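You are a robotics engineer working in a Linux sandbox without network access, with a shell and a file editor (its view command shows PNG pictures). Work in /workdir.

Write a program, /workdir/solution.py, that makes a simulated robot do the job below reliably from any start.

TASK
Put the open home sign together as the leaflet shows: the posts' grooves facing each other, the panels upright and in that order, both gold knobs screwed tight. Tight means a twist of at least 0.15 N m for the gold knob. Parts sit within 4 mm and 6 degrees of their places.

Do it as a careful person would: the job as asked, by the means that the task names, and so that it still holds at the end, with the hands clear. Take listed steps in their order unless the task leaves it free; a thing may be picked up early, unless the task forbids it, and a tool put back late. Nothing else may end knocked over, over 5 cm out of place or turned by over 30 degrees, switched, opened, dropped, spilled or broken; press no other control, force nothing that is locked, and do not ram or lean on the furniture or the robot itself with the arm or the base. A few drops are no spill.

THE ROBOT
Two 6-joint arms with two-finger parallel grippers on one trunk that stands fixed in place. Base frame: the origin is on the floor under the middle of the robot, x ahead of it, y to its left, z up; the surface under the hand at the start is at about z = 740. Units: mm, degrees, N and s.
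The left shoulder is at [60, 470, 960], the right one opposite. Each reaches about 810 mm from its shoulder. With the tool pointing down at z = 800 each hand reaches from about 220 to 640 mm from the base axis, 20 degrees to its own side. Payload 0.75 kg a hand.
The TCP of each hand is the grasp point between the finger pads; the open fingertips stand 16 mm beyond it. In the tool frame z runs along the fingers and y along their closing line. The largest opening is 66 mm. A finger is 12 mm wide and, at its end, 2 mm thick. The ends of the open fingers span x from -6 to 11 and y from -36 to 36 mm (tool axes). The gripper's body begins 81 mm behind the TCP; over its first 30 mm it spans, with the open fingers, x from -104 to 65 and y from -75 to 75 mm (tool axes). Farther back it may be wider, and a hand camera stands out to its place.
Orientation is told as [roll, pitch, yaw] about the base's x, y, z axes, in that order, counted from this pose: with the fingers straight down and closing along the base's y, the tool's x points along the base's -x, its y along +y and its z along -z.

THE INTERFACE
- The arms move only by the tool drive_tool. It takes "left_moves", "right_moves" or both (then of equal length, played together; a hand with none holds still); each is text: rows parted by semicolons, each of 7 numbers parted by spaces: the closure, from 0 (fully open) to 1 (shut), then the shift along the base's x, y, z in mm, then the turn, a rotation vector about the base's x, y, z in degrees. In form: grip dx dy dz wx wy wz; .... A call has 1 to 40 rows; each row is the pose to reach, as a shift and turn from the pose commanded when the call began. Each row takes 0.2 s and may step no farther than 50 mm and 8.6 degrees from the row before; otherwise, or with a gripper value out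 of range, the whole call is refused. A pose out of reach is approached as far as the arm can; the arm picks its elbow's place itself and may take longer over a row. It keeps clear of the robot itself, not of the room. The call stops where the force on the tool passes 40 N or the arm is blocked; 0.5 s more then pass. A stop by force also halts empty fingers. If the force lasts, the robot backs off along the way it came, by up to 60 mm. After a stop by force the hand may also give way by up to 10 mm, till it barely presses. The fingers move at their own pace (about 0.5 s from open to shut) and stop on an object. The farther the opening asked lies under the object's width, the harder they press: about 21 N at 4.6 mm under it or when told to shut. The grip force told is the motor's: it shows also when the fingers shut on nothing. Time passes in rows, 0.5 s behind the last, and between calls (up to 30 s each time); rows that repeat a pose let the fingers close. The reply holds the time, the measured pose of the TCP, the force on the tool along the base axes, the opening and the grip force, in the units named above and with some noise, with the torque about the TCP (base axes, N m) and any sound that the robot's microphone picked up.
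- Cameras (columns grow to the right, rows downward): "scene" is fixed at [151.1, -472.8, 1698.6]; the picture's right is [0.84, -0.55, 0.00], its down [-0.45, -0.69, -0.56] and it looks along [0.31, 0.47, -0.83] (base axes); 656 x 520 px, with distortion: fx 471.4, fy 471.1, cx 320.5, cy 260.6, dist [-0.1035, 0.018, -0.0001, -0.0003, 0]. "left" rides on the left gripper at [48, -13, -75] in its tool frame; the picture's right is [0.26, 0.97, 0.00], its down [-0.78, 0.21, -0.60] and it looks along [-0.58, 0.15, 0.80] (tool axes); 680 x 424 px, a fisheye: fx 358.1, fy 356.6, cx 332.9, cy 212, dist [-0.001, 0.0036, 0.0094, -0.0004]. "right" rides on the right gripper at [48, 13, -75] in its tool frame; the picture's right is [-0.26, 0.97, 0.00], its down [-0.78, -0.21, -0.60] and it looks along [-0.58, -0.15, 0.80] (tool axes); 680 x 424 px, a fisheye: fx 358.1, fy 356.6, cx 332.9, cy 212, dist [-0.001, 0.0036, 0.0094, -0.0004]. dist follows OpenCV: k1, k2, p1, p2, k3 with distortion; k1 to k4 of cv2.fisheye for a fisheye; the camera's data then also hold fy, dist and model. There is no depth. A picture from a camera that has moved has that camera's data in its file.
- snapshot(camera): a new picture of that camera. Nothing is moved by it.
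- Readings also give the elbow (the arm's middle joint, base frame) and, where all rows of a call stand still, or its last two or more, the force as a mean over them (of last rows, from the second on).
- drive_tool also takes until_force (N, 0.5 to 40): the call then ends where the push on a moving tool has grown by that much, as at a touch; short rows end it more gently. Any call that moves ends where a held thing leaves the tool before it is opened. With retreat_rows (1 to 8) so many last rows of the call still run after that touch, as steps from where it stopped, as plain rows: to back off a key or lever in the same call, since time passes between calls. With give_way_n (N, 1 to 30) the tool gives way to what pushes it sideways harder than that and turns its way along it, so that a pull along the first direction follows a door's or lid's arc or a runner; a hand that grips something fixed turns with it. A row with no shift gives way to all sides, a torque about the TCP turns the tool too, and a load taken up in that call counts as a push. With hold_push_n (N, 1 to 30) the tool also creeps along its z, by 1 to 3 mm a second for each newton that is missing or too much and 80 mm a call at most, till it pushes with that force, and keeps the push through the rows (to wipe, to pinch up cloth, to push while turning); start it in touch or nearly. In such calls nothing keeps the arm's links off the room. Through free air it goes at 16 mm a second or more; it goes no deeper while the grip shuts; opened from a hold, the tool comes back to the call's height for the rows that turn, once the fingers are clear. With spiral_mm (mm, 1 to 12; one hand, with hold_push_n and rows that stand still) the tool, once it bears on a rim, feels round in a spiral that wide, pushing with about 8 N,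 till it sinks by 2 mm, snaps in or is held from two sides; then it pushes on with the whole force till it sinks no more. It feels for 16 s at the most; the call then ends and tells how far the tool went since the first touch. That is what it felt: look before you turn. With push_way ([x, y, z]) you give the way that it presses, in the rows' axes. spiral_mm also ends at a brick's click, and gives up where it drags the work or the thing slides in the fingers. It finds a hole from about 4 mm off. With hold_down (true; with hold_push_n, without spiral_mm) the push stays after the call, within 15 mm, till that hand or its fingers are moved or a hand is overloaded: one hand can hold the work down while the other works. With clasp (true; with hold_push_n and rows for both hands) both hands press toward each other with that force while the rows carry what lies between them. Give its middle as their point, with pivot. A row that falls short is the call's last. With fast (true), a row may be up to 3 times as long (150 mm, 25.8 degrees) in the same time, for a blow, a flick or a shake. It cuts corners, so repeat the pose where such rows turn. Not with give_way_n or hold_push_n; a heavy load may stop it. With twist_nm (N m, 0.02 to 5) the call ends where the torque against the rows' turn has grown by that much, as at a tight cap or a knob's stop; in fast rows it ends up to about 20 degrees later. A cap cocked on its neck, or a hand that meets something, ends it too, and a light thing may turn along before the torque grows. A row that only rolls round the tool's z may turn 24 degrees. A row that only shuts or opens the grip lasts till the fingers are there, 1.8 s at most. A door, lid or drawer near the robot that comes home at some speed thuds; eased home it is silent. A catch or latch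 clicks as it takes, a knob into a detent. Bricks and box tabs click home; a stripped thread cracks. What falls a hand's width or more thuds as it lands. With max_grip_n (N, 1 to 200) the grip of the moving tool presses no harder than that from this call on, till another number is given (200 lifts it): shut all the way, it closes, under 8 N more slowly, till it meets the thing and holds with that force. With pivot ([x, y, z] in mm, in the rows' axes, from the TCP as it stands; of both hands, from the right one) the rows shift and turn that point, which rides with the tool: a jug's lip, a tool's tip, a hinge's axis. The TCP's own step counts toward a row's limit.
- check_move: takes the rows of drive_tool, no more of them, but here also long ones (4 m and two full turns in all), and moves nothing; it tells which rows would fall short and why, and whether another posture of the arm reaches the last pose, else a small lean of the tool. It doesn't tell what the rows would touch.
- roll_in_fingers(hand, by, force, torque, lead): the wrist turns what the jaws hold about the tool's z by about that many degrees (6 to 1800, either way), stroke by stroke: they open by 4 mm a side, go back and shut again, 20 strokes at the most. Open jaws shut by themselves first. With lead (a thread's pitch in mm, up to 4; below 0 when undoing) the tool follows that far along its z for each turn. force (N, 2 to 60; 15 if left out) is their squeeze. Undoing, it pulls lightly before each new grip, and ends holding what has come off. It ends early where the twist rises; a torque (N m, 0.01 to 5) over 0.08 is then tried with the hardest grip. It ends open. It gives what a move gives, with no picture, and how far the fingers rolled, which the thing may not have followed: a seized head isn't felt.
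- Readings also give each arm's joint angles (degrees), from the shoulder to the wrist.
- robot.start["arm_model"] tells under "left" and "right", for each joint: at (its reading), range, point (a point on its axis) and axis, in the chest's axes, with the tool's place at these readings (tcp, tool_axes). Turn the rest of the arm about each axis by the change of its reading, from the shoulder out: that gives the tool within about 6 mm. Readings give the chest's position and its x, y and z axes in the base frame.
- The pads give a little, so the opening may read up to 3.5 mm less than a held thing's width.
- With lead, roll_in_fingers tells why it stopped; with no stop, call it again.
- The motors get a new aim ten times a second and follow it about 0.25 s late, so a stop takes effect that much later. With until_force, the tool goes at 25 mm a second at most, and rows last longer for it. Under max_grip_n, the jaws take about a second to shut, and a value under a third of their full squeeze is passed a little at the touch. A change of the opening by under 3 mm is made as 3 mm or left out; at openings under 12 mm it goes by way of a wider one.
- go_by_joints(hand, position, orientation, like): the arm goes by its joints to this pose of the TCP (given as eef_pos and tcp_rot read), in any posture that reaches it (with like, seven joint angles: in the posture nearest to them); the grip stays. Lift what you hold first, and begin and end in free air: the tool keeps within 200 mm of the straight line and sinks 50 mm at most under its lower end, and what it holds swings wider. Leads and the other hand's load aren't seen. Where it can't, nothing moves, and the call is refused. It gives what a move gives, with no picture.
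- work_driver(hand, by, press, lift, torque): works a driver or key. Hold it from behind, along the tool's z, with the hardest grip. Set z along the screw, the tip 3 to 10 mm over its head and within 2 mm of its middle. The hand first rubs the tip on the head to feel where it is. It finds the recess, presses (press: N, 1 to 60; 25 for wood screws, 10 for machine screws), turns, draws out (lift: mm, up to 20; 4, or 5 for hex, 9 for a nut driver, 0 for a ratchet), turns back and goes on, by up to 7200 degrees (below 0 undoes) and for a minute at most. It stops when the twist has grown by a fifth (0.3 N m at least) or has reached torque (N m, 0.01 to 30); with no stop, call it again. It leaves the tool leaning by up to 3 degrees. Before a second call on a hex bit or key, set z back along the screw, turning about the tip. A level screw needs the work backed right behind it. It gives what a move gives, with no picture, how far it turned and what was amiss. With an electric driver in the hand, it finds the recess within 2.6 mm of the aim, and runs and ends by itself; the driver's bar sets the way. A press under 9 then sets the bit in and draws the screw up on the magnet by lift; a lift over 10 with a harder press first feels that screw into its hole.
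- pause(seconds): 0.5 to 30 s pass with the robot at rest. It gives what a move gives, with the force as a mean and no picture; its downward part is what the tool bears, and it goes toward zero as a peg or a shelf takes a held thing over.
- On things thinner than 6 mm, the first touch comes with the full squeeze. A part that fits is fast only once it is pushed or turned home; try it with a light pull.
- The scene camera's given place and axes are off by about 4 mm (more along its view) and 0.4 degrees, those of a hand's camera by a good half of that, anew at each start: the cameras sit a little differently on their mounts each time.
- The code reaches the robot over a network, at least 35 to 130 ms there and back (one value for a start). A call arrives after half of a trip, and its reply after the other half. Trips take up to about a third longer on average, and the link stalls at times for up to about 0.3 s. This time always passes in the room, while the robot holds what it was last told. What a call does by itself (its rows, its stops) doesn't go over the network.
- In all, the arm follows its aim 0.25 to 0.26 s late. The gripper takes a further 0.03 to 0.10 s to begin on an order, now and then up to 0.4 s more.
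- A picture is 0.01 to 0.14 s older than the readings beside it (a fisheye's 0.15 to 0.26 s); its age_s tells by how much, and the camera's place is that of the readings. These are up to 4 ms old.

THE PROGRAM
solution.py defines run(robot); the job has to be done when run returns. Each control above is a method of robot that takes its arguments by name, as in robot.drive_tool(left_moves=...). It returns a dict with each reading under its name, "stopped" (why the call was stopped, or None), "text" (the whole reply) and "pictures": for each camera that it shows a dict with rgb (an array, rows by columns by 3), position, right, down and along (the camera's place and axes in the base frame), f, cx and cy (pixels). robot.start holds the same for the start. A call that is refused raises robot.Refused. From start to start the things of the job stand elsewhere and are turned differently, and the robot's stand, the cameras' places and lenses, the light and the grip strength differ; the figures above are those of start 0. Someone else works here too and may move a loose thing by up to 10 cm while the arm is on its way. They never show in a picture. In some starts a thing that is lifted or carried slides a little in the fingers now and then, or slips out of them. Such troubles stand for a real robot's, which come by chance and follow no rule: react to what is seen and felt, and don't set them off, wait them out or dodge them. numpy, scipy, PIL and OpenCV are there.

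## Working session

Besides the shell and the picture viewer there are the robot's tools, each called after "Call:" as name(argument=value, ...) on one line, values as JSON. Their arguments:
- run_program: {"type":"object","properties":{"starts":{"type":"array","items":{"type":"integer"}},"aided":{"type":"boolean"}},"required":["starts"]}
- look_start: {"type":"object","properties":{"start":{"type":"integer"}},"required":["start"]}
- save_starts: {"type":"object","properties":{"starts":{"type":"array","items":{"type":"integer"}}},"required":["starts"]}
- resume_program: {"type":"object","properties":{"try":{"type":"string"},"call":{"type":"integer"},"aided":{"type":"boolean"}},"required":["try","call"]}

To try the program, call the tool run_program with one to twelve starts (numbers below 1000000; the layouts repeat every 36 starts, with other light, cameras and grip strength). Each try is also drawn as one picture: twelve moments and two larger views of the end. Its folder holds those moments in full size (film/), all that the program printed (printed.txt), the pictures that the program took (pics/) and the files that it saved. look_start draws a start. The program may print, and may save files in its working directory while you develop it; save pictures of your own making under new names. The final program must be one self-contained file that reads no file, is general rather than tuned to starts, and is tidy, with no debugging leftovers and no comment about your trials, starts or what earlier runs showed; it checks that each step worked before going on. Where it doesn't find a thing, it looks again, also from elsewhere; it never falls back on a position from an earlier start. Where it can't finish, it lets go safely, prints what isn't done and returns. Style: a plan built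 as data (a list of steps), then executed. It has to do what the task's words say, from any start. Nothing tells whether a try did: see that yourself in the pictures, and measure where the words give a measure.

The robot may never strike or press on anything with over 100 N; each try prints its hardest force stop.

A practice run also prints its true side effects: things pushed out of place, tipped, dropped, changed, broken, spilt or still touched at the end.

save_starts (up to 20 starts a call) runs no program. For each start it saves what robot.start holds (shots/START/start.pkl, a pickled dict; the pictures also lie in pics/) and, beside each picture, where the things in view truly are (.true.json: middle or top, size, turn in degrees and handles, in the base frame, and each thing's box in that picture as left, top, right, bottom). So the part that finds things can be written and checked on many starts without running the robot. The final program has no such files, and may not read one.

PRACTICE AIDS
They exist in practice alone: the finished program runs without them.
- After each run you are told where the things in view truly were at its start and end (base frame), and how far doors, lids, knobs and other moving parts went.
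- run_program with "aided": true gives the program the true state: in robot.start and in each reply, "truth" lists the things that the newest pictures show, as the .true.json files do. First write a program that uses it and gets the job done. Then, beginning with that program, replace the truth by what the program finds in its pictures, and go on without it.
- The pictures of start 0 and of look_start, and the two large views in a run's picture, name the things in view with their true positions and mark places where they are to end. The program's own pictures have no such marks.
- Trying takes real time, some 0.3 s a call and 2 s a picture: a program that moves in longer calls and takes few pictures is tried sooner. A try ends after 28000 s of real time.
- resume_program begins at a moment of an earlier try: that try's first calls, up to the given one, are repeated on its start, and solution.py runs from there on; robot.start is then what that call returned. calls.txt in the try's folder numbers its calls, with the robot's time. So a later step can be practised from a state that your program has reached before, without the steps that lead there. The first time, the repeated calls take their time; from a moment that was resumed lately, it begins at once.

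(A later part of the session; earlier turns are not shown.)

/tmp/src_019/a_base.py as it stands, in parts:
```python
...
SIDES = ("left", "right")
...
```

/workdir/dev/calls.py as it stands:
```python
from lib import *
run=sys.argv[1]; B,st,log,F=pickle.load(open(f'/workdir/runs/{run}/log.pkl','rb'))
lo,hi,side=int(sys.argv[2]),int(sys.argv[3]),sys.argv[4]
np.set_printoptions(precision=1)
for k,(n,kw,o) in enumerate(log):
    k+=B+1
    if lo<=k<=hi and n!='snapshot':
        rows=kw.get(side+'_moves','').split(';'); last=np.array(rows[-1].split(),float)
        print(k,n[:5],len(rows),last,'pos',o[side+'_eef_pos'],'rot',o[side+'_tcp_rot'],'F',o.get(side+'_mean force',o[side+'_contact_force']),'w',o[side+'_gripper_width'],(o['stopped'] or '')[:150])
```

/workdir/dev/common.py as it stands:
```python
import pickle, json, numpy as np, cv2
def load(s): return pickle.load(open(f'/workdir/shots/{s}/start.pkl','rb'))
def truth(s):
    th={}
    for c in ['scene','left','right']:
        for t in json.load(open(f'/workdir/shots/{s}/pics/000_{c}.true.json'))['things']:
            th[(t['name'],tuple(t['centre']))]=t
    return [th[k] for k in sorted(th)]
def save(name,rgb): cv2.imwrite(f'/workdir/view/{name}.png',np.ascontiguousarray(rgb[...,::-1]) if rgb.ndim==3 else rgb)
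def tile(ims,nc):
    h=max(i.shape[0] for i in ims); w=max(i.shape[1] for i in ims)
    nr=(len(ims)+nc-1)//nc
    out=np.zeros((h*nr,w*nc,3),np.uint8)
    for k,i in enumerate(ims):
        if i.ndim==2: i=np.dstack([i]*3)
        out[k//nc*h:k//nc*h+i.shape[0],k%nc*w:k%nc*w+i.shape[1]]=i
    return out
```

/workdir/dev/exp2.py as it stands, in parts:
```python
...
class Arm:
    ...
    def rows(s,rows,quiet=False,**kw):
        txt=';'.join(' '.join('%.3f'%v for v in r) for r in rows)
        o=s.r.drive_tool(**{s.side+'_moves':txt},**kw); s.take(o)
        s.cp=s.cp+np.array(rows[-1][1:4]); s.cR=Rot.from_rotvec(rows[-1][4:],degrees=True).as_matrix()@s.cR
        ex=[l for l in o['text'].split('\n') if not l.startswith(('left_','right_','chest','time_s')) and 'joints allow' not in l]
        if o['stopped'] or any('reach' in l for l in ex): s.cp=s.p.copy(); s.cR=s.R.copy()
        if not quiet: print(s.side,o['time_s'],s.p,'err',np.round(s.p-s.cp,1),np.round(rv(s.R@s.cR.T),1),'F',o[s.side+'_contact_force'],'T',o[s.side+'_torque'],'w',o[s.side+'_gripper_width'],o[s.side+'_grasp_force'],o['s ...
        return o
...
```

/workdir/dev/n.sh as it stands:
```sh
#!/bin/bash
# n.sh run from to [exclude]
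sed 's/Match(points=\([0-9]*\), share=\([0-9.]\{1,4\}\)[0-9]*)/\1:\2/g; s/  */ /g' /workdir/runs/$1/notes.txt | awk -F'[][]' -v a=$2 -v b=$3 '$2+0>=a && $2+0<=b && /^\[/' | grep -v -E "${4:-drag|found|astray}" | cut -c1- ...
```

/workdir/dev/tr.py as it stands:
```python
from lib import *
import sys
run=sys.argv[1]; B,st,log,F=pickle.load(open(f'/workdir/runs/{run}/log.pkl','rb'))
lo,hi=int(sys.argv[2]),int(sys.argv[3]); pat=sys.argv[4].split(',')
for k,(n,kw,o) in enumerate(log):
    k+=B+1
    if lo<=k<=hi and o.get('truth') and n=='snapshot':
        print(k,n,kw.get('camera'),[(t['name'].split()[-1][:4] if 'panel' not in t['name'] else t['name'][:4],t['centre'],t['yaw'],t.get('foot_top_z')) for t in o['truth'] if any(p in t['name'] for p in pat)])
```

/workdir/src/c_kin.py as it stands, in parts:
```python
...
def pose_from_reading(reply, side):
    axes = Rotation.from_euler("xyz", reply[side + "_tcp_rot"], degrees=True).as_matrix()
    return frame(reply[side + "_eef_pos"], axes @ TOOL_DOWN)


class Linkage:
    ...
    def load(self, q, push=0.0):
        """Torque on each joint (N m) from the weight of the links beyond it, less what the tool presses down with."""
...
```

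View /workdir/view/s.png

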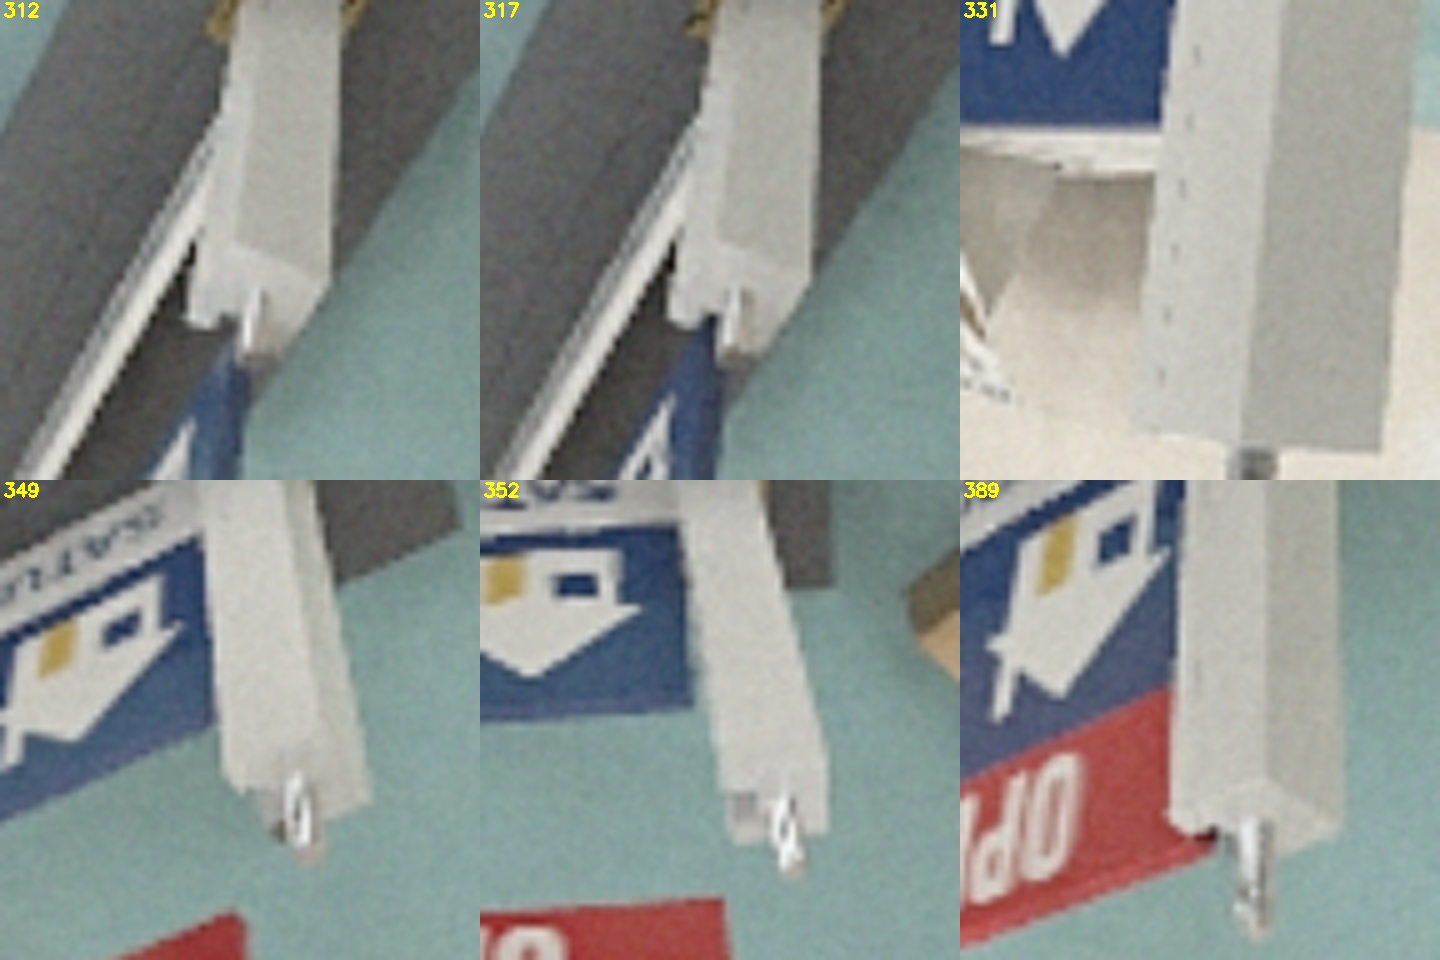

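```bash
cd /workdir/dev && python calls.py 023_start21 304 317 right | cut -c1-200; cat zoom.py lib.py | head -60
```

```text
304 drive 9 [ 1.  -0.9 -2.5 -2.4  3.8 -0.6 -0.2] pos [353.5, -33.1, 989.3] rot [1.6, -12.3, 76.4] F [1.8, 4.1, -1.9] w 4.0 
305 drive 8 [  1.    0.1   0.1 -14.6   0.   -0.   -0.1] pos [353.7, -33.8, 978.6] rot [1.6, -12.4, 76.0] F [0.5, 0.1, -2.6] w 4.0 
306 drive 6 [ 1.  -0.  -0.  -0.6  0.  -0.  -0. ] pos [353.8, -33.7, 978.5] rot [1.6, -12.4, 76.0] F [2.0, 3.0, 1.0] w 4.0 
307 drive 6 [ 1.  -0.2  0.  -0.7 -0.  -0.   0. ] pos [353.5, -33.8, 977.5] rot [1.6, -12.4, 76.0] F [0.1, 0.6, -1.7] w 4.0 
308 drive 6 [  1.    0.   -0.2 -11.8  -0.7   0.5   0.1] pos [353.6, -34.1, 973.9] rot [1.6, -12.3, 76.0] F [1.68, 2.68, 5.35] w 4.0 
309 drive 6 [ 1.  -1.   0.7 -4.4 -0.  -0.   0.1] pos [354.1, -33.7, 968.8] rot [1.5, -12.3, 76.0] F [0.85, 0.76, 4.59] w 4.0 
310 drive 6 [ 1.  -0.6  0.2  2.6  0.7 -0.3 -0. ] pos [353.7, -33.2, 965.7] rot [1.5, -12.5, 76.0] F [6.18, 7.63, 3.54] w 4.0 
311 pause 1 [] pos [353.6, -33.2, 965.5] rot [1.5, -12.4, 76.0] F [5.5, 6.4, 3.26] w 4.0 
313 drive 6 [ 1.   0.8 -5.8  6.7  0.7 -0.6 -0.3] pos [352.5, -38.1, 962.9] rot [1.5, -12.2, 76.1] F [11.96, 17.29, 1.15] w 4.0 
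314 drive 7 [  1.    0.5   4.3 -14.5  -3.3   1.1   0.1] pos [353.1, -37.3, 959.2] rot [1.3, -10.1, 76.0] F [-10.1, -14.02, -3.94] w 4.0 
315 drive 6 [ 1.   0.4  2.3 -2.6 -1.8  0.3 -0. ] pos [353.7, -34.9, 956.8] rot [1.2, -8.3, 76.0] F [-9.78, -14.46, -4.1] w 4.0 
316 pause 1 [] pos [353.7, -34.7, 956.9] rot [1.1, -8.3, 76.0] F [-9.54, -14.27, -3.63] w 4.0 
from lib import *
import glob
src=open('/workdir/dev/harness.py').read(); exec(src[:src.index('_fit=Cell.fit')])
class NoRobot:
    Refused=Exception; start={}
def state(run,k):
    B,st,log,F=pickle.load(open(f'/workdir/runs/{run}/log.pkl','rb')); return thaw(st[k][1],NoRobot()),B,log
def shots(run):
    B,st,log,F=pickle.load(open(f'/workdir/runs/{run}/log.pkl','rb'))
    fs=sorted(glob.glob(f'/workdir/runs/{run}/pics/*.png'),key=lambda f:int(f.split('/')[-1].split('_')[0])); fs=[f for f in fs if not f.split('/')[-1].startswith('000')]
    sn=[(k+B+1,kw['camera'],{**log[k-1][2],**o}) for k,(n,kw,o) in enumerate(log) if n=='snapshot']
    return sn,fs
import glob as _g, os
os.environ.setdefault('OPENBLAS_NUM_THREADS','1')
for _f in sorted(_g.glob('/workdir/src/[a-z]_*.py')): exec(compile(open(_f).read(),_f,'exec'))
import pickle, json, time, sys
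from common import load, truth, save, tile
exec(open('/workdir/dev/tools.py').read())
np.set_printoptions(precision=2,suppress=True,linewidth=200)
```

```bash
cd /workdir && dev/n.sh 023_start12 590 950 "drag|found|astray|^\[[0-9]*\] (left|right|scene) |view |jolted" | cut -c1-130; cat dev/tw.py
```

```text
[590] stroke 23.10 [-0.5 -0.1 -0.2]
[602] twists [0. 1.8 2.2 1.9 2.1 2. 1.8 1.9 2. 2.6]
[609] stroke 23.10 [0.1 0.2 0.1]
[618] stroke 23.80 [-0.5 0. 0.2]
[628] stroke 22.00 [-0.1 -0.4 1.2]
[636] stroke 23.80 [-0.1 -0.4 2.8]
[648] twists [ 0. -0. 1.4 1.4 1. 1.6 1.3 1.6 1.8 1.9]
[655] stroke 22.00 [0.2 0.1 3.5]
[667] twists [0. 0.2 1.3 1.3 2. 1.9 2.4 2.3 2.4 2.1]
[674] placed second knob 5.93 [-2.3 -1.7 5.9 -0.2 -0.2 0.2]
[677] placed second knob 8.74 [-4.1 0.5 8.7 0.3 -1.8 0. ]
[680] placed second knob 6.03 [-2.4 -1.7 6. -0.3 -0.2 0.1]
[683] placed second knob 8.49 [-4.1 0.2 8.5 0.3 -1.6 -0.1]
[683] TROUBLE the second knob doesn't sit in its place
[714] stroke 23.10 [-0.4 -1.6 -1.3]
[726] twists [ 0. -0. 0.9 2. 1.8 2.3 2.1 2.3 2.7 3. ]
[735] stroke 23.40 [-0.4 -0.4 5.5]
[747] twists [ 0. -0.7 -0.4 0.4 0.6 0.2 -1.2 -0.2 1.1 1. ]
[755] stroke 34.30 [ 1.4 -1.4 2.9]
[755] TROUBLE the second knob has come off its stud
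[787] stroke 23.40 [ 0. -1.6 -0.4]
[799] twists [0. 0.9 0.9 2.1 2.3 2.2 3.2 2.7 2.9 3. ]
[810] stroke 23.80 [-0.4 -0.6 3.6]
[822] twists [ 0. -0.8 0.1 1.4 1.4 1. 0.8 0.3 0.6 -0.9]
[832] stroke 33.20 [ 1.8 -1. 3.1]
[832] TROUBLE the second knob has come off its stud
[866] stroke 34.30 [-0.5 -1.1 -1.9]
[866] TROUBLE the second knob has come off its stud
[898] stroke 23.40 [ 0.8 0.1 -2.4]
[910] twists [0. 0.2 1.3 1.6 2.5 2.4 2.5 2.6 2.4 2.8]
[918] stroke 23.40 [1. 1.1 4.3]
[930] twists [ 0. -0.2 1.1 2.1 2.3 2.6 2.6 2.7 2.9 2.9]
[938] placed second knob 2.51 [-2.2 0. 2.5 -0. -0.9 -0. ]
[941] placed second knob 3.91 [-2.3 1.2 3.9 0.1 -1.4 -0.3]
[944] placed second knob 1.94 [-1. -0.8 1.9 0.1 0.2 0. ]
[944] cpu 38 t 2058
[944] STEP 12 take the hands clear
[950] cpu 0 t 2076
from lib import *
run=sys.argv[1]; B,st,log,F=pickle.load(open(f'/workdir/runs/{run}/log.pkl','rb'))
lo,hi,side=int(sys.argv[2]),int(sys.argv[3]),sys.argv[4]
for k,(n,kw,o) in enumerate(log):
    k+=B+1
    if lo<=k<=hi and n=='drive_tool' and side+'_moves' in kw:
        P=pose_from_reading(o,side)
        print(k,len(kw[side+'_moves'].split(';')),kw.get('twist_nm',''),'roll %.1f'%o[side+'_joint angles'][6],'tw %.2f'%(-P[:3,2]@o[side+'_torque']),'w',o[side+'_gripper_width'],o[side+'_grasp_force'],'z %.1f'%P[2,3],(o['stopped'] or '')[:60])
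```

```bash
cd /workdir && dev/n.sh 023_start12 440 600 "drag|found|astray|^\[[0-9]*\] (left|right|scene) |view |jolted" | cut -c1-130; cd dev; python tr.py 023_start12 540 950 'grooved,knob,rail' | cut -c1-330 | awk 'NR%2==0'
```

```text
[445] stroke 23.80 [-0.2 0.1 1.1]
[454] stroke 22.80 [ 0.2 -0.1 0.2]
[462] stroke 23.40 [-0.9 0.1 -0.6]
[471] stroke 23.10 [ 0.6 0.4 -1.1]
[480] stroke 23.10 [-0.1 0.5 0.2]
[489] stroke 23.80 [-0.1 0.3 -0.3]
[498] stroke 22.00 [-0. 0.4 -0.1]
[510] twists [0. 0.5 1.9 1.6 2.1 2.1 2.2 2.5 2.7 2.5]
[516] placed first knob 0.90 [ 0.3 0.1 0.9 -0. -0.2 -0. ]
[516] cpu 8 t 1208
[516] STEP 11 screw the second knob tight
[516] move second knob 0.64 right arm True tilt 0.00 [ 0. 0. 17.5] [459.1 -83. 912.9]
[532] gripped second knob 22.00 1.43
[557] aimed [[-0.3 0.3 -0.5]] [ 0. -0. 0.]
[561] sunk [[0.6 0.4 2.1]]
[572] stroke 23.40 [0.6 0.3 2.8]
[581] stroke 22.80 [ 0.5 -0.1 0.7]
[590] stroke 23.10 [-0.5 -0.1 -0.2]
543 snapshot left [('post', [460.0, -83.0, 833.0], 173.0, [746.0, 921.0]), ('post', [262.0, -61.0, 833.0], -8.0, [746.0, 921.0]), ('rail', [361.0, -72.0, 907.0], 174.0, [901.0, 913.0]), ('knob', [462.0, -83.0, 949.0], 178.0, [934.0, 963.0]), ('knob', [262.0, -61.0, 927.0], -94.0, [913.0, 942.0])]
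549 snapshot left [('post', [460.0, -83.0, 833.0], 173.0, [746.0, 921.0]), ('post', [262.0, -61.0, 833.0], -8.0, [746.0, 921.0]), ('rail', [361.0, -72.0, 907.0], 174.0, [901.0, 913.0]), ('knob', [462.0, -83.0, 950.0], 178.0, [935.0, 965.0]), ('knob', [262.0, -61.0, 927.0], -94.0, [913.0, 942.0])]
561 snapshot left [('post', [461.0, -83.0, 833.0], 173.0, [746.0, 921.0]), ('post', [262.0, -61.0, 833.0], -8.0, [746.0, 921.0]), ('rail', [361.0, -71.0, 907.0], 174.0, [901.0, 913.0]), ('knob', [461.0, -82.0, 933.0], 177.0, [919.0, 948.0]), ('knob', [262.0, -61.0, 927.0], -94.0, [913.0, 942.0])]
677 snapshot right [('post', [458.0, -82.0, 840.0], 172.0, [752.0, 928.0]), ('post', [260.0, -60.0, 835.0], -8.0, [747.0, 922.0]), ('rail', [357.0, -70.0, 911.0], 174.0, [901.0, 920.0]), ('knob', [455.0, -81.0, 934.0], 173.0, [919.0, 949.0]), ('knob', [257.0, -59.0, 929.0], -94.0, [914.0, 943.0])]
683 snapshot right [('post', [458.0, -82.0, 840.0], 172.0, [752.0, 928.0]), ('post', [260.0, -60.0, 835.0], -8.0, [747.0, 922.0]), ('rail', [357.0, -70.0, 911.0], 174.0, [901.0, 920.0]), ('knob', [455.0, -81.0, 934.0], 173.0, [919.0, 949.0]), ('knob', [257.0, -59.0, 929.0], -94.0, [914.0, 943.0])]
696 snapshot right [('post', [458.0, -82.0, 840.0], 172.0, [752.0, 928.0]), ('post', [260.0, -60.0, 835.0], -8.0, [747.0, 922.0]), ('rail', [357.0, -70.0, 911.0], 174.0, [901.0, 920.0]), ('knob', [455.0, -81.0, 934.0], 173.0, [919.0, 949.0]), ('knob', [257.0, -59.0, 929.0], -94.0, [914.0, 943.0])]
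702 snapshot right [('post', [458.0, -82.0, 840.0], 172.0, [752.0, 928.0]), ('post', [260.0, -60.0, 835.0], -8.0, [747.0, 922.0]), ('rail', [357.0, -70.0, 911.0], 174.0, [901.0, 920.0]), ('knob', [455.0, -81.0, 934.0], 173.0, [919.0, 949.0]), ('knob', [257.0, -59.0, 929.0], -94.0, [914.0, 943.0])]
764 snapshot scene [('post', [457.0, -83.0, 840.0], 172.0, [752.0, 928.0]), ('post', [259.0, -60.0, 834.0], -8.0, [746.0, 922.0]), ('rail', [356.0, -71.0, 910.0], 174.0, [900.0, 920.0]), ('knob', [454.0, -82.0, 934.0], 172.0, [919.0, 949.0]), ('knob', [257.0, -60.0, 928.0], -93.0, [913.0, 943.0])]
773 snapshot right [('post', [457.0, -83.0, 840.0], 172.0, [752.0, 928.0]), ('post', [259.0, -60.0, 834.0], -8.0, [746.0, 922.0]), ('rail', [356.0, -71.0, 910.0], 174.0, [900.0, 920.0]), ('knob', [454.0, -82.0, 934.0], 172.0, [919.0, 949.0]), ('knob', [257.0, -60.0, 928.0], -93.0, [913.0, 943.0])]
779 snapshot right [('post', [457.0, -83.0, 840.0], 172.0, [752.0, 928.0]), ('post', [259.0, -60.0, 834.0], -8.0, [746.0, 922.0]), ('rail', [356.0, -71.0, 910.0], 174.0, [900.0, 920.0]), ('knob', [454.0, -82.0, 934.0], 172.0, [919.0, 949.0]), ('knob', [257.0, -60.0, 928.0], -93.0, [913.0, 943.0])]
847 snapshot right [('post', [457.0, -80.0, 841.0], 172.0, [753.0, 929.0]), ('post', [259.0, -59.0, 834.0], -8.0, [746.0, 922.0]), ('rail', [356.0, -67.0, 911.0], 174.0, [900.0, 922.0]), ('knob', [454.0, -77.0, 935.0], 169.0, [920.0, 950.0]), ('knob', [256.0, -56.0, 928.0], -93.0, [913.0, 943.0])]
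853 snapshot right [('post', [457.0, -80.0, 841.0], 172.0, [753.0, 929.0]), ('post', [259.0, -59.0, 834.0], -8.0, [746.0, 922.0]), ('rail', [356.0, -67.0, 911.0], 174.0, [900.0, 922.0]), ('knob', [454.0, -77.0, 935.0], 169.0, [920.0, 950.0]), ('knob', [256.0, -56.0, 928.0], -93.0, [913.0, 943.0])]
875 snapshot scene [('post', [460.0, -82.0, 834.0], 172.0, [746.0, 921.0]), ('post', [262.0, -61.0, 834.0], -8.0, [746.0, 922.0]), ('rail', [362.0, -71.0, 907.0], 174.0, [901.0, 914.0]), ('knob', [460.0, -82.0, 928.0], 169.0, [913.0, 942.0]), ('knob', [262.0, -61.0, 928.0], -93.0, [913.0, 942.0])]
884 snapshot right [('post', [460.0, -82.0, 834.0], 172.0, [746.0, 921.0]), ('post', [262.0, -61.0, 834.0], -8.0, [746.0, 922.0]), ('rail', [362.0, -71.0, 907.0], 174.0, [901.0, 914.0]), ('knob', [460.0, -82.0, 928.0], 169.0, [913.0, 942.0]), ('knob', [262.0, -61.0, 928.0], -93.0, [913.0, 942.0])]
890 snapshot right [('post', [460.0, -82.0, 834.0], 172.0, [746.0, 921.0]), ('post', [262.0, -61.0, 834.0], -8.0, [746.0, 922.0]), ('rail', [362.0, -71.0, 907.0], 174.0, [901.0, 914.0]), ('knob', [460.0, -82.0, 928.0], 169.0, [913.0, 942.0]), ('knob', [262.0, -61.0, 928.0], -93.0, [913.0, 942.0])]
941 snapshot right [('post', [459.0, -82.0, 836.0], 172.0, [749.0, 924.0]), ('post', [261.0, -61.0, 834.0], -7.0, [746.0, 921.0]), ('rail', [359.0, -71.0, 908.0], 174.0, [901.0, 916.0]), ('knob', [458.0, -81.0, 930.0], 166.0, [916.0, 945.0]), ('knob', [260.0, -60.0, 928.0], -93.0, [913.0, 942.0])]
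950 snapshot scene [('post', [459.0, -82.0, 836.0], 172.0, [749.0, 924.0]), ('post', [261.0, -61.0, 834.0], -7.0, [746.0, 921.0]), ('rail', [359.0, -71.0, 908.0], 174.0, [901.0, 916.0]), ('knob', [458.0, -81.0, 930.0], 166.0, [916.0, 945.0]), ('knob', [260.0, -60.0, 928.0], -93.0, [913.0, 942.0])]
```

```bash
cd /workdir/dev && python - <<'E'
from lib import *
def show(run,lo,hi,side):
    B,st,log,F=pickle.load(open(f'/workdir/runs/{run}/log.pkl','rb'))
    for k,(n,kw,o) in enumerate(log):
        k+=B+1
        if lo<=k<=hi and n=='drive_tool' and side+'_moves' in kw:
            P=pose_from_reading(o,side); rows=kw[side+'_moves'].split(';'); last=np.array(rows[-1].split(),float)
            print(k,len(rows),'T' if 'twist_nm' in kw else ' ','cmd %.0f %.1f %.1f %.1f'%tuple(last[:4]),'roll %.0f'%o[side+'_joint angles'][6],'tw %.2f'%(-P[:3,2]@o[side+'_torque']),'w',o[side+'_gripper_width'],'xyz %.1f %.1f %.1f'%tuple(P[:3,3]),'F',o[side+'_contact_force'],(o['stopped'] or '')[:20])
show('023_start12',558,645,'right')
E
```

```text
558 5   cmd 1 -0.3 0.1 3.1 roll -154 tw 0.02 w 22.0 xyz 458.3 -79.7 941.6 F [21.6, 21.4, 3.0] 
559 6   cmd 1 0.0 -0.2 -19.5 roll -154 tw 0.01 w 22.0 xyz 459.2 -79.5 939.5 F [14.0, 12.9, 11.8] 
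562 5   cmd 1 -0.2 0.9 16.4 roll -154 tw 0.01 w 22.0 xyz 458.7 -79.8 939.8 F [20.2, 19.9, 4.1] 
563 2   cmd 1 -0.5 -1.6 -17.2 roll -154 tw -0.01 w 22.0 xyz 458.9 -79.7 939.7 F [3.3, 4.6, 6.1] 
564 36 T cmd 1 0.0 0.0 0.0 roll -11 tw 0.04 w 22.0 xyz 458.0 -80.7 939.4 F [-9.1, -9.4, 0.5] 
565 38 T cmd 1 0.0 0.0 0.0 roll 137 tw 0.03 w 22.0 xyz 458.3 -80.7 939.0 F [-11.7, -11.7, -1.9] 
566 2   cmd 1 0.9 0.4 12.8 roll 137 tw -0.01 w 22.0 xyz 458.0 -81.0 944.7 F [-18.7, -17.5, -9.1] 
567 3   cmd 0 0.0 0.0 0.0 roll 137 tw 0.01 w 42.0 xyz 458.8 -80.0 942.8 F [11.1, 9.3, 1.6] 
568 10   cmd 0 0.0 0.0 0.0 roll -11 tw -0.00 w 42.0 xyz 458.8 -81.0 944.6 F [2.5, 1.7, 1.5] 
569 7   cmd 0 0.0 0.0 0.0 roll -160 tw 0.01 w 42.0 xyz 458.9 -80.4 939.1 F [12.3, 12.7, 1.7] 
570 7   cmd 0 1.4 1.3 -5.9 roll -160 tw -0.00 w 42.0 xyz 458.7 -79.2 936.7 F [-7.6, -6.5, -3.0] 
571 6   cmd 0 0.3 -0.1 -1.1 roll -160 tw 0.00 w 42.0 xyz 460.1 -79.2 935.8 F [7.2, 7.7, 2.4] 
572 3   cmd 1 0.0 0.0 0.0 roll -160 tw 0.01 w 23.4 xyz 460.2 -79.3 935.8 F [3.3, 2.4, 0.5] 
573 2   cmd 1 -1.1 -1.2 -11.6 roll -160 tw 0.04 w 23.4 xyz 459.8 -79.7 935.6 F [-13.8, -14.0, -0.4] 
574 38 T cmd 1 0.0 0.0 0.0 roll -12 tw 0.05 w 23.1 xyz 459.2 -79.8 934.8 F [1.6, 1.2, 6.9] 
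575 38 T cmd 1 0.0 0.0 0.0 roll 138 tw 0.01 w 22.8 xyz 457.9 -79.1 934.4 F [-10.6, -9.3, 0.3] 
576 2   cmd 1 -0.9 1.5 12.2 roll 138 tw 0.02 w 22.8 xyz 457.9 -79.4 934.6 F [-6.5, -6.0, -0.4] 
577 3   cmd 0 0.0 0.0 0.0 roll 138 tw -0.03 w 42.0 xyz 457.7 -79.6 934.8 F [5.9, 6.4, 0.9] 
578 10   cmd 0 0.0 0.0 0.0 roll -11 tw -0.00 w 42.0 xyz 458.0 -79.6 937.4 F [-9.9, -10.0, -5.1] 
579 7   cmd 0 0.0 0.0 0.0 roll -160 tw -0.03 w 42.0 xyz 458.6 -79.0 936.3 F [-1.2, -1.2, -2.2] 
580 6   cmd 0 1.8 -0.4 -1.4 roll -160 tw 0.00 w 42.0 xyz 459.8 -79.2 933.6 F [-4.3, -5.0, -3.7] 
581 3   cmd 1 0.0 0.0 0.0 roll -160 tw 0.00 w 22.8 xyz 460.1 -79.7 933.7 F [-0.3, -0.4, 0.2] 
582 2   cmd 1 -0.9 -1.6 -13.0 roll -160 tw -0.01 w 22.8 xyz 459.9 -80.2 933.3 F [-11.2, -12.0, 1.5] 
583 38 T cmd 1 0.0 0.0 0.0 roll -11 tw 0.07 w 22.0 xyz 459.0 -79.6 932.7 F [-1.4, -0.9, 6.7] 
584 38 T cmd 1 0.0 0.0 0.0 roll 138 tw 0.03 w 22.0 xyz 459.2 -78.1 932.2 F [7.5, 7.6, 8.6] 
585 2   cmd 1 0.5 3.0 12.1 roll 138 tw 0.01 w 22.0 xyz 458.6 -78.0 934.7 F [-14.4, -13.6, -1.2] 
586 3   cmd 0 0.0 0.0 0.0 roll 138 tw -0.00 w 42.3 xyz 459.3 -77.5 932.1 F [14.9, 14.8, 3.5] 
587 10   cmd 0 0.0 0.0 0.0 roll -11 tw -0.02 w 42.3 xyz 459.0 -77.7 933.8 F [-0.1, -1.6, -0.9] 
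588 7   cmd 0 0.0 0.0 0.0 roll -160 tw -0.01 w 42.3 xyz 459.3 -77.4 935.7 F [3.2, 3.5, 0.5] 
589 6   cmd 0 0.4 -1.5 0.7 roll -160 tw 0.01 w 42.3 xyz 459.5 -78.8 931.4 F [15.5, 15.1, 3.1] 
590 3   cmd 1 0.0 0.0 0.0 roll -160 tw 0.00 w 23.1 xyz 459.1 -79.6 932.8 F [-8.9, -7.6, 0.9] 
591 2   cmd 1 -1.9 -1.7 -13.3 roll -160 tw 0.00 w 23.1 xyz 458.7 -80.0 931.1 F [-15.7, -13.4, -0.1] 
592 38 T cmd 1 0.0 0.0 0.0 roll -12 tw 0.09 w 22.8 xyz 458.9 -80.4 930.6 F [-6.9, -6.3, 1.3] 
593 38 T cmd 1 0.0 0.0 0.0 roll 137 tw 0.16 w 22.0 xyz 458.1 -78.4 930.6 F [4.4, 4.2, 5.0] 
594 1   cmd 1 0.0 0.0 0.0 roll 138 tw 0.18 w 22.0 xyz 458.1 -78.5 930.5 F [1.3, 1.5, 3.3] 
595 1   cmd 1 0.0 0.0 0.0 roll 139 tw 0.22 w 22.4 xyz 458.2 -78.9 930.6 F [6.6, 5.9, 6.7] 
596 1   cmd 1 0.0 0.0 0.0 roll 139 tw 0.19 w 22.4 xyz 458.2 -78.9 930.6 F [5.4, 5.7, 6.6] 
597 1   cmd 1 0.0 0.0 0.0 roll 140 tw 0.21 w 22.4 xyz 458.2 -78.9 930.6 F [6.0, 5.5, 6.6] 
598 1   cmd 1 0.0 0.0 0.0 roll 142 tw 0.20 w 22.4 xyz 458.3 -78.9 930.6 F [5.8, 5.7, 6.6] 
599 1   cmd 1 0.0 0.0 0.0 roll 142 tw 0.18 w 22.4 xyz 458.3 -78.9 930.6 F [5.5, 5.1, 6.8] 
600 1   cmd 1 0.0 0.0 0.0 roll 144 tw 0.19 w 22.4 xyz 458.3 -78.9 930.6 F [6.0, 5.7, 6.6] 
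601 1   cmd 1 0.0 0.0 0.0 roll 144 tw 0.20 w 22.4 xyz 458.3 -78.9 930.6 F [5.5, 5.3, 7.1] 
602 1   cmd 1 0.0 0.0 0.0 roll 146 tw 0.26 w 22.4 xyz 458.4 -78.8 930.6 F [6.8, 6.4, 7.4] 
603 2   cmd 1 0.7 2.2 11.4 roll 146 tw 0.03 w 22.4 xyz 458.2 -79.2 930.9 F [-3.8, -4.0, -0.1] 
604 3   cmd 0 0.0 0.0 0.0 roll 145 tw 0.01 w 42.3 xyz 457.9 -79.5 931.2 F [-2.8, -3.7, -3.3] 
605 9   cmd 0 0.0 0.0 0.0 roll 15 tw 0.02 w 42.3 xyz 458.8 -78.7 934.6 F [11.6, 10.6, 4.0] 
606 6   cmd 0 0.0 0.0 0.0 roll -116 tw -0.01 w 42.3 xyz 458.7 -79.0 933.3 F [-4.9, -3.4, -2.7] 
607 2   cmd 0 0.0 0.0 0.0 roll -160 tw -0.02 w 42.3 xyz 458.6 -79.3 933.4 F [-3.1, -2.7, -1.9] 
608 6   cmd 0 1.2 -0.8 3.9 roll -160 tw 0.01 w 42.3 xyz 459.6 -79.1 933.1 F [16.7, 15.6, 2.7] 
609 3   cmd 1 0.0 0.0 0.0 roll -160 tw -0.00 w 23.1 xyz 459.7 -79.3 933.1 F [11.4, 11.8, 1.7] 
610 2   cmd 1 -1.3 -1.2 -14.6 roll -160 tw 0.04 w 23.1 xyz 459.2 -79.9 933.1 F [-14.7, -14.4, 0.5] 
611 38 T cmd 1 0.0 0.0 0.0 roll -11 tw 0.06 w 22.8 xyz 459.2 -80.4 932.3 F [-2.6, -1.9, 4.6] 
612 38 T cmd 1 0.0 0.0 0.0 roll 138 tw 0.03 w 22.8 xyz 458.0 -79.3 931.9 F [-9.5, -9.8, 0.5] 
613 2   cmd 1 -0.3 1.4 12.4 roll 138 tw 0.01 w 22.4 xyz 457.8 -80.0 932.6 F [-2.3, -2.1, -0.4] 
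614 3   cmd 0 0.0 0.0 0.0 roll 138 tw -0.02 w 41.6 xyz 458.2 -79.6 932.7 F [11.8, 10.8, 3.6] 
615 10   cmd 0 0.0 0.0 0.0 roll -11 tw -0.01 w 41.6 xyz 458.7 -79.7 933.6 F [1.9, 0.3, -1.3] 
616 7   cmd 0 0.0 0.0 0.0 roll -160 tw -0.03 w 41.6 xyz 458.1 -79.8 932.0 F [5.1, 5.1, 1.0] 
617 6   cmd 0 1.6 -0.3 1.1 roll -160 tw -0.04 w 41.6 xyz 459.1 -79.2 931.8 F [0.8, 0.9, -3.1] 
618 3   cmd 1 0.0 0.0 0.0 roll -160 tw -0.03 w 23.8 xyz 459.1 -79.5 933.2 F [13.5, 12.9, 2.0] 
619 2   cmd 1 -1.8 -1.4 -13.0 roll -160 tw -0.02 w 23.8 xyz 458.4 -80.2 932.1 F [-16.1, -14.9, 0.2] 
620 38 T cmd 1 0.0 0.0 0.0 roll -12 tw 0.04 w 23.8 xyz 458.8 -79.8 931.4 F [7.9, 6.8, 8.0] 
621 38 T cmd 1 0.0 0.0 0.0 roll 137 tw 0.07 w 23.8 xyz 458.4 -79.6 930.9 F [5.8, 5.3, 5.8] 
622 2   cmd 1 0.7 1.3 11.3 roll 137 tw 0.01 w 23.8 xyz 458.3 -80.2 931.7 F [-7.2, -6.8, -0.9] 
623 3   cmd 0 0.0 0.0 0.0 roll 137 tw -0.00 w 41.6 xyz 458.4 -80.1 931.2 F [14.2, 13.2, 3.2] 
624 10   cmd 0 0.0 0.0 0.0 roll -11 tw 0.01 w 41.6 xyz 458.0 -80.6 933.1 F [4.6, 5.7, 0.7] 
625 7   cmd 0 0.0 0.0 0.0 roll -160 tw -0.01 w 41.6 xyz 458.1 -79.4 932.3 F [6.5, 6.5, 0.4] 
626 6   cmd 0 1.2 0.0 2.1 roll -160 tw 0.00 w 41.6 xyz 459.2 -80.4 934.3 F [-8.8, -8.1, -5.7] 
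627 6   cmd 0 0.1 0.2 -0.3 roll -160 tw -0.01 w 41.6 xyz 459.6 -79.9 934.0 F [-5.2, -4.7, -4.4] 
628 3   cmd 1 0.0 0.0 0.0 roll -160 tw 0.00 w 22.0 xyz 459.5 -80.0 934.2 F [10.3, 10.0, 2.0] 
629 2   cmd 1 -1.5 -1.8 -12.6 roll -160 tw -0.01 w 22.0 xyz 459.0 -80.4 934.0 F [-14.7, -13.7, 0.0] 
630 38 T cmd 1 0.0 0.0 0.0 roll -11 tw 0.03 w 22.0 xyz 458.4 -80.6 933.5 F [-1.0, -0.2, 6.1] 
631 38 T cmd 1 0.0 0.0 0.0 roll 138 tw 0.06 w 22.0 xyz 458.9 -79.6 932.7 F [12.0, 13.3, 12.3] 
632 2   cmd 1 0.8 1.8 12.1 roll 138 tw -0.02 w 22.0 xyz 458.7 -79.8 933.0 F [-6.8, -5.0, -0.4] 
633 3   cmd 0 0.0 0.0 0.0 roll 138 tw -0.01 w 42.0 xyz 458.2 -80.3 933.3 F [-7.4, -8.1, -4.3] 
634 10   cmd 0 0.0 0.0 0.0 roll -11 tw -0.01 w 42.0 xyz 459.2 -79.8 938.2 F [-0.2, 0.5, 0.1] 
635 7   cmd 0 0.0 0.0 0.0 roll -160 tw -0.02 w 42.0 xyz 459.5 -79.8 935.7 F [-6.1, -5.6, -3.5] 
636 3   cmd 1 0.0 0.0 0.0 roll -160 tw -0.03 w 23.8 xyz 459.5 -80.0 935.8 F [-5.4, -5.9, -0.7] 
637 2   cmd 1 -0.8 -1.8 -10.5 roll -160 tw -0.03 w 23.8 xyz 459.2 -80.3 935.6 F [-14.9, -14.0, 1.9] 
638 38 T cmd 1 0.0 0.0 0.0 roll -101 tw -0.11 w 23.8 xyz 459.8 -80.5 935.3 F [12.7, 12.5, 6.5] stopped in row 16 (r
639 2   cmd 1 1.3 1.2 15.1 roll -101 tw -0.10 w 23.8 xyz 459.6 -80.5 935.6 F [3.0, 1.1, -7.3] 
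640 2   cmd 1 0.0 0.0 0.0 roll -101 tw -0.00 w 23.8 xyz 458.5 -79.6 937.0 F [-10.2, -9.1, -11.0] 
641 2   cmd 1 0.0 0.0 0.0 roll -100 tw 0.14 w 23.8 xyz 457.6 -78.7 938.6 F [7.2, 7.8, -1.9] 
642 2   cmd 1 0.0 0.0 0.0 roll -100 tw 0.14 w 23.8 xyz 457.5 -78.5 938.8 F [6.2, 7.0, -2.9] 
643 2   cmd 1 0.0 0.0 0.0 roll -98 tw 0.10 w 23.8 xyz 457.4 -78.4 938.9 F [-1.6, -1.5, -7.9] 
644 2   cmd 1 0.0 0.0 0.0 roll -98 tw 0.16 w 23.8 xyz 457.3 -77.9 938.9 F [13.3, 12.7, -0.1] 
645 2   cmd 1 0.0 0.0 0.0 roll -97 tw 0.13 w 23.8 xyz 457.3 -77.9 939.0 F [15.3, 14.8, 0.7] 
```

```bash
cd /workdir && cat src/c_kin.py
```

```text
# ---------------------------------------------------------------- arm geometry

TOOL_DOWN = np.diag([-1.0, 1.0, -1.0])


def pose_from_reading(reply, side):
    axes = Rotation.from_euler("xyz", reply[side + "_tcp_rot"], degrees=True).as_matrix()
    return frame(reply[side + "_eef_pos"], axes @ TOOL_DOWN)


class Linkage:
    """Kinematics of one arm: heading, shoulder, elbow, forearm roll, wrist pitch, tool roll."""

    LOW = np.array([-100, -90, 14, -140, 8, -168]) * DEG
    HIGH = np.array([100, 69, 160, 140, 121, 168]) * DEG

    def __init__(self, start, side):
        model = start["arm_model"][side]
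        shoulder, elbow, wrist = (np.array(model["point"][k]) for k in (1, 3, 5))
        self.shoulder = shoulder + start["chest position"]
        self.upper, self.fore = size(elbow - shoulder), size(wrist - elbow)
        self.hand = size(model["tcp"] - wrist)
        outward = unit((wrist - shoulder) * (1, 1, 0))
        self.bend = np.arctan2((elbow - shoulder) @ outward, (elbow - shoulder)[2]) - model["at"][1] * DEG

    def links(self, q):
        """Frames of the upper arm, the forearm, the wrist and the tool; z runs along each."""
        upper = frame(self.shoulder, about_z(q[0]) @ about_y(q[1] + self.bend))
        fore = upper @ frame(UP * self.upper, about_y(q[2] - self.bend))
        wrist = fore @ frame(UP * self.fore, about_z(q[3]) @ about_y(q[4]))
        return upper, fore, wrist, wrist @ frame(UP * self.hand, about_z(q[5]))

    def pose(self, q):
        return self.links(q)[3]

    def axes(self, q):
        """A point on each joint's axis, and these axes."""
        upper, fore, wrist, _ = (link[:3].T for link in self.links(q))
        return (np.array([upper[3], upper[3], fore[3], wrist[3], wrist[3], wrist[3]]),
                np.array([UP, upper[1], fore[1], fore[2], wrist[1], wrist[2]]))

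    def span(self, poses):
        """Distance from the shoulder to the wrist."""
        return np.linalg.norm(poses[..., :3, 3] - poses[..., :3, 2] * self.hand - self.shoulder, axis=-1)

    def joints(self, poses):
        x, y, z = np.moveaxis(poses[..., :3, 3] - poses[..., :3, 2] * self.hand - self.shoulder, -1, 0)
        cosine = (x * x + y * y + z * z - self.upper ** 2 - self.fore ** 2) / (2 * self.upper * self.fore)
        heading, elbow = np.arctan2(y, x), np.arccos(np.clip(cosine, -1, 1))
        upper = np.arctan2(np.hypot(x, y), z) - np.arctan2(
            self.fore * np.sin(elbow), self.upper + self.fore * np.cos(elbow))
        ahead, left, up = np.moveaxis(poses[..., :3, :3], (-2, -1), (0, 1))
        out, aside = np.cos(heading) * ahead + np.sin(heading) * left, np.cos(heading) * left - np.sin(heading) * ahead
        c, s = np.cos(upper + elbow), np.sin(upper + elbow)
        under, along = c * out - s * up, s * out + c * up
        return np.stack([heading, upper - self.bend, elbow + self.bend, np.arctan2(aside[2], under[2]),
                         np.arccos(np.clip(along[2], -1, 1)), np.arctan2(along[1], -along[0])], -1)

    def margin(self, q):
        """The angle by which the joints keep off their limits."""
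        return np.minimum(q - self.LOW, self.HIGH - q).min(-1)

    def load(self, q, push=0.0):
        """Torque on each joint (N m) from the weight of the links beyond it, less what the tool presses down with."""
        points, lines = self.axes(q)
        weights = [((points[1] + points[2]) / 2, 8.0, 2), ((points[2] + points[3]) / 2, 9.0, 3),
                   (points[5] + lines[5] * 80, 8.0, 6), (points[5] + lines[5] * self.hand, -push, 6)]
        torque = np.zeros(6)
        for place, weight, joints in weights:
            lever = (place - points[:joints]) * weight / 1000
            torque[:joints] += lever[:, 0] * lines[:joints, 1] - lever[:, 1] * lines[:joints, 0]
        return torque
```

```bash
cd /workdir/dev && cat > lifts.py <<'E'
from lib import *
import glob
for d in sorted(glob.glob('/workdir/runs/%s_*'%sys.argv[1])):
    B,st,log,F=pickle.load(open(d+'/log.pkl','rb'))
    if 10 not in st: continue
    out=[]
    for side in SIDES:
        z0=None
        for k,(n,kw,o) in enumerate(log):
            k+=B+1
            if k<st[10][0] or n!='drive_tool' or side+'_moves' not in kw: continue
            z=o[side+'_eef_pos'][2]; g=o[side+'_gripper_width']<27
            if 'twist_nm' in kw: z0=z if z0 is None else min(z,z0); hi=z
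            if z0 is not None:
                if g: hi=max(hi,z)
                else: out.append('%d:%.1f'%(k,hi-z0) if hi-z0>1.5 else '.'); z0=None
    print(d[-7:],' '.join(out))
E
python lifts.py 023; cd ..; for r in "14 690 790" "16 600 725" "17 480 560" "17 690 760"; do set -- $r; echo == $1; dev/n.sh 023_start$1 $2 $3 "drag|found|astray|^\[[0-9]*\] (left|right|scene) |view |jolted|cpu" | cut -c1-110; done
```

```text
start12 . . . . . . . 512:1.8 567:5.7 . 586:2.5 . . . . 650:5.5 669:4.5 728:3.5 749:5.1 801:3.0 824:5.2 912:3.5 932:3.1
start13 . . . . . . . 543:5.7 564:2.8 . . . 648:3.9 . 683:3.0 . .
start14 . . . . 784:5.0 795:3.5 . 824:2.9 841:2.9 . . . . . . . 653:1.6
start15 . . . . . . . 483:3.4 . . . . 572:5.1 585:2.0 . 613:3.3 633:2.6
start16 696:3.2 715:1.9 . . . . . . . 505:4.2 . . . . . . . 639:3.6
start17 . . . . . . 777:4.2 799:5.2 822:6.7 841:6.0 863:4.4 884:4.5 906:4.6 928:4.9 948:4.4 970:4.6 992:5.1 . . . . . . . 608:3.4 629:3.1
start18 . . . . . . 610:8.4 632:4.6 653:3.0 674:4.6 . . . . . . . 795:2.8
start19 . . . . . . . 559:1.7 . . . . . . . 687:4.3
start20 . . . . . . . 760:4.7 782:4.4 . . . . . . . .
start22 . . 756:2.5 . 789:2.3 . . 830:2.9 . . . . . . . 678:1.6
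start23 . . . . . . . 567:2.1 . . . . . . . 685:5.1 707:3.0
== 14
[691] aimed [[-0.3 -0.5 0.3]] [ 0. -0. 0.]
[695] sunk [[ 0.5 -1.3 2. ]]
[705] stroke 22.40 [-0.5 0.6 1.9]
[715] stroke 22.80 [-0.1 -1.2 -0.3]
[724] stroke 23.80 [ 0. 0.7 -1.1]
[744] stroke 0.00 [8.1 6.7 2. ]
[744] TROUBLE the second knob has come off its stud
[770] stroke 22.40 [-1.2 -0.6 -2. ]
[782] twists [0. 0.5 0.9 1.1 1.1 1.1 1.3 1.2 1.2 1.1]
[790] stroke 22.40 [-0.7 -0.8 2.9]
== 16
[604] stroke 23.60 [ 0.2 -0.8 2.2]
[613] stroke 22.20 [0.8 0.1 0.1]
[625] stroke 23.60 [0. 0.4 2.3]
[637] twists [0. 1. 2. 2.2 1.9 2.1 2.5 2.1 2.1 2.4]
[644] placed first knob 4.88 [0.8 1.4 4.9 0.5 0.4 0.1]
[647] placed first knob 3.87 [ 1.6 0.4 3.9 -0.4 0.4 -0.1]
[650] placed first knob 3.53 [ 1.9 0.4 3.5 -0. 0.5 -0. ]
[653] placed first knob 3.78 [ 1.9 0.4 3.8 -1. -0.1 -0. ]
[653] TROUBLE the first knob doesn't sit in its place
[682] stroke 22.20 [-1.2 0.2 -2.2]
[694] twists [0. 0.5 1.3 1.8 2. 2.1 2. 2. 2.7 1.7]
[701] stroke 23.10 [-0.4 -0.1 5.1]
[713] twists [ 0. -1.1 0.5 1.5 1.9 2.8 3.1 2.9 3.1 3.8]
[720] placed first knob 1.64 [0.2 0.2 1.6 0.3 0.5 0.1]
[720] STEP 12 take the hands clear
== 17
[483] gripped first knob 22.10 0.53
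[506] aimed [[ 0.2 0.6 -0.9]] [ 0. -0. 0.]
[510] sunk [[1.5 0.7 1.1]]
[521] stroke 23.60 [ 0.2 -0.7 1.5]
[530] stroke 23.50 [-0. -0.9 -0.8]
[539] stroke 23.80 [-0.5 0.1 -0.3]
[547] stroke 0.00 [-0.7 -0.5 -0.8]
[547] TROUBLE the first knob has come off its stud
== 17
[691] stroke 22.30 [-0.5 0.1 1.4]
[699] stroke 23.60 [0.3 0.3 0.5]
[707] stroke 22.30 [-0.3 -0.2 0.9]
[715] stroke 23.60 [ 0. 0.2 -0.7]
[735] stroke 0.00 [15.2 14.1 0.2]
[735] TROUBLE the second knob has come off its stud
```

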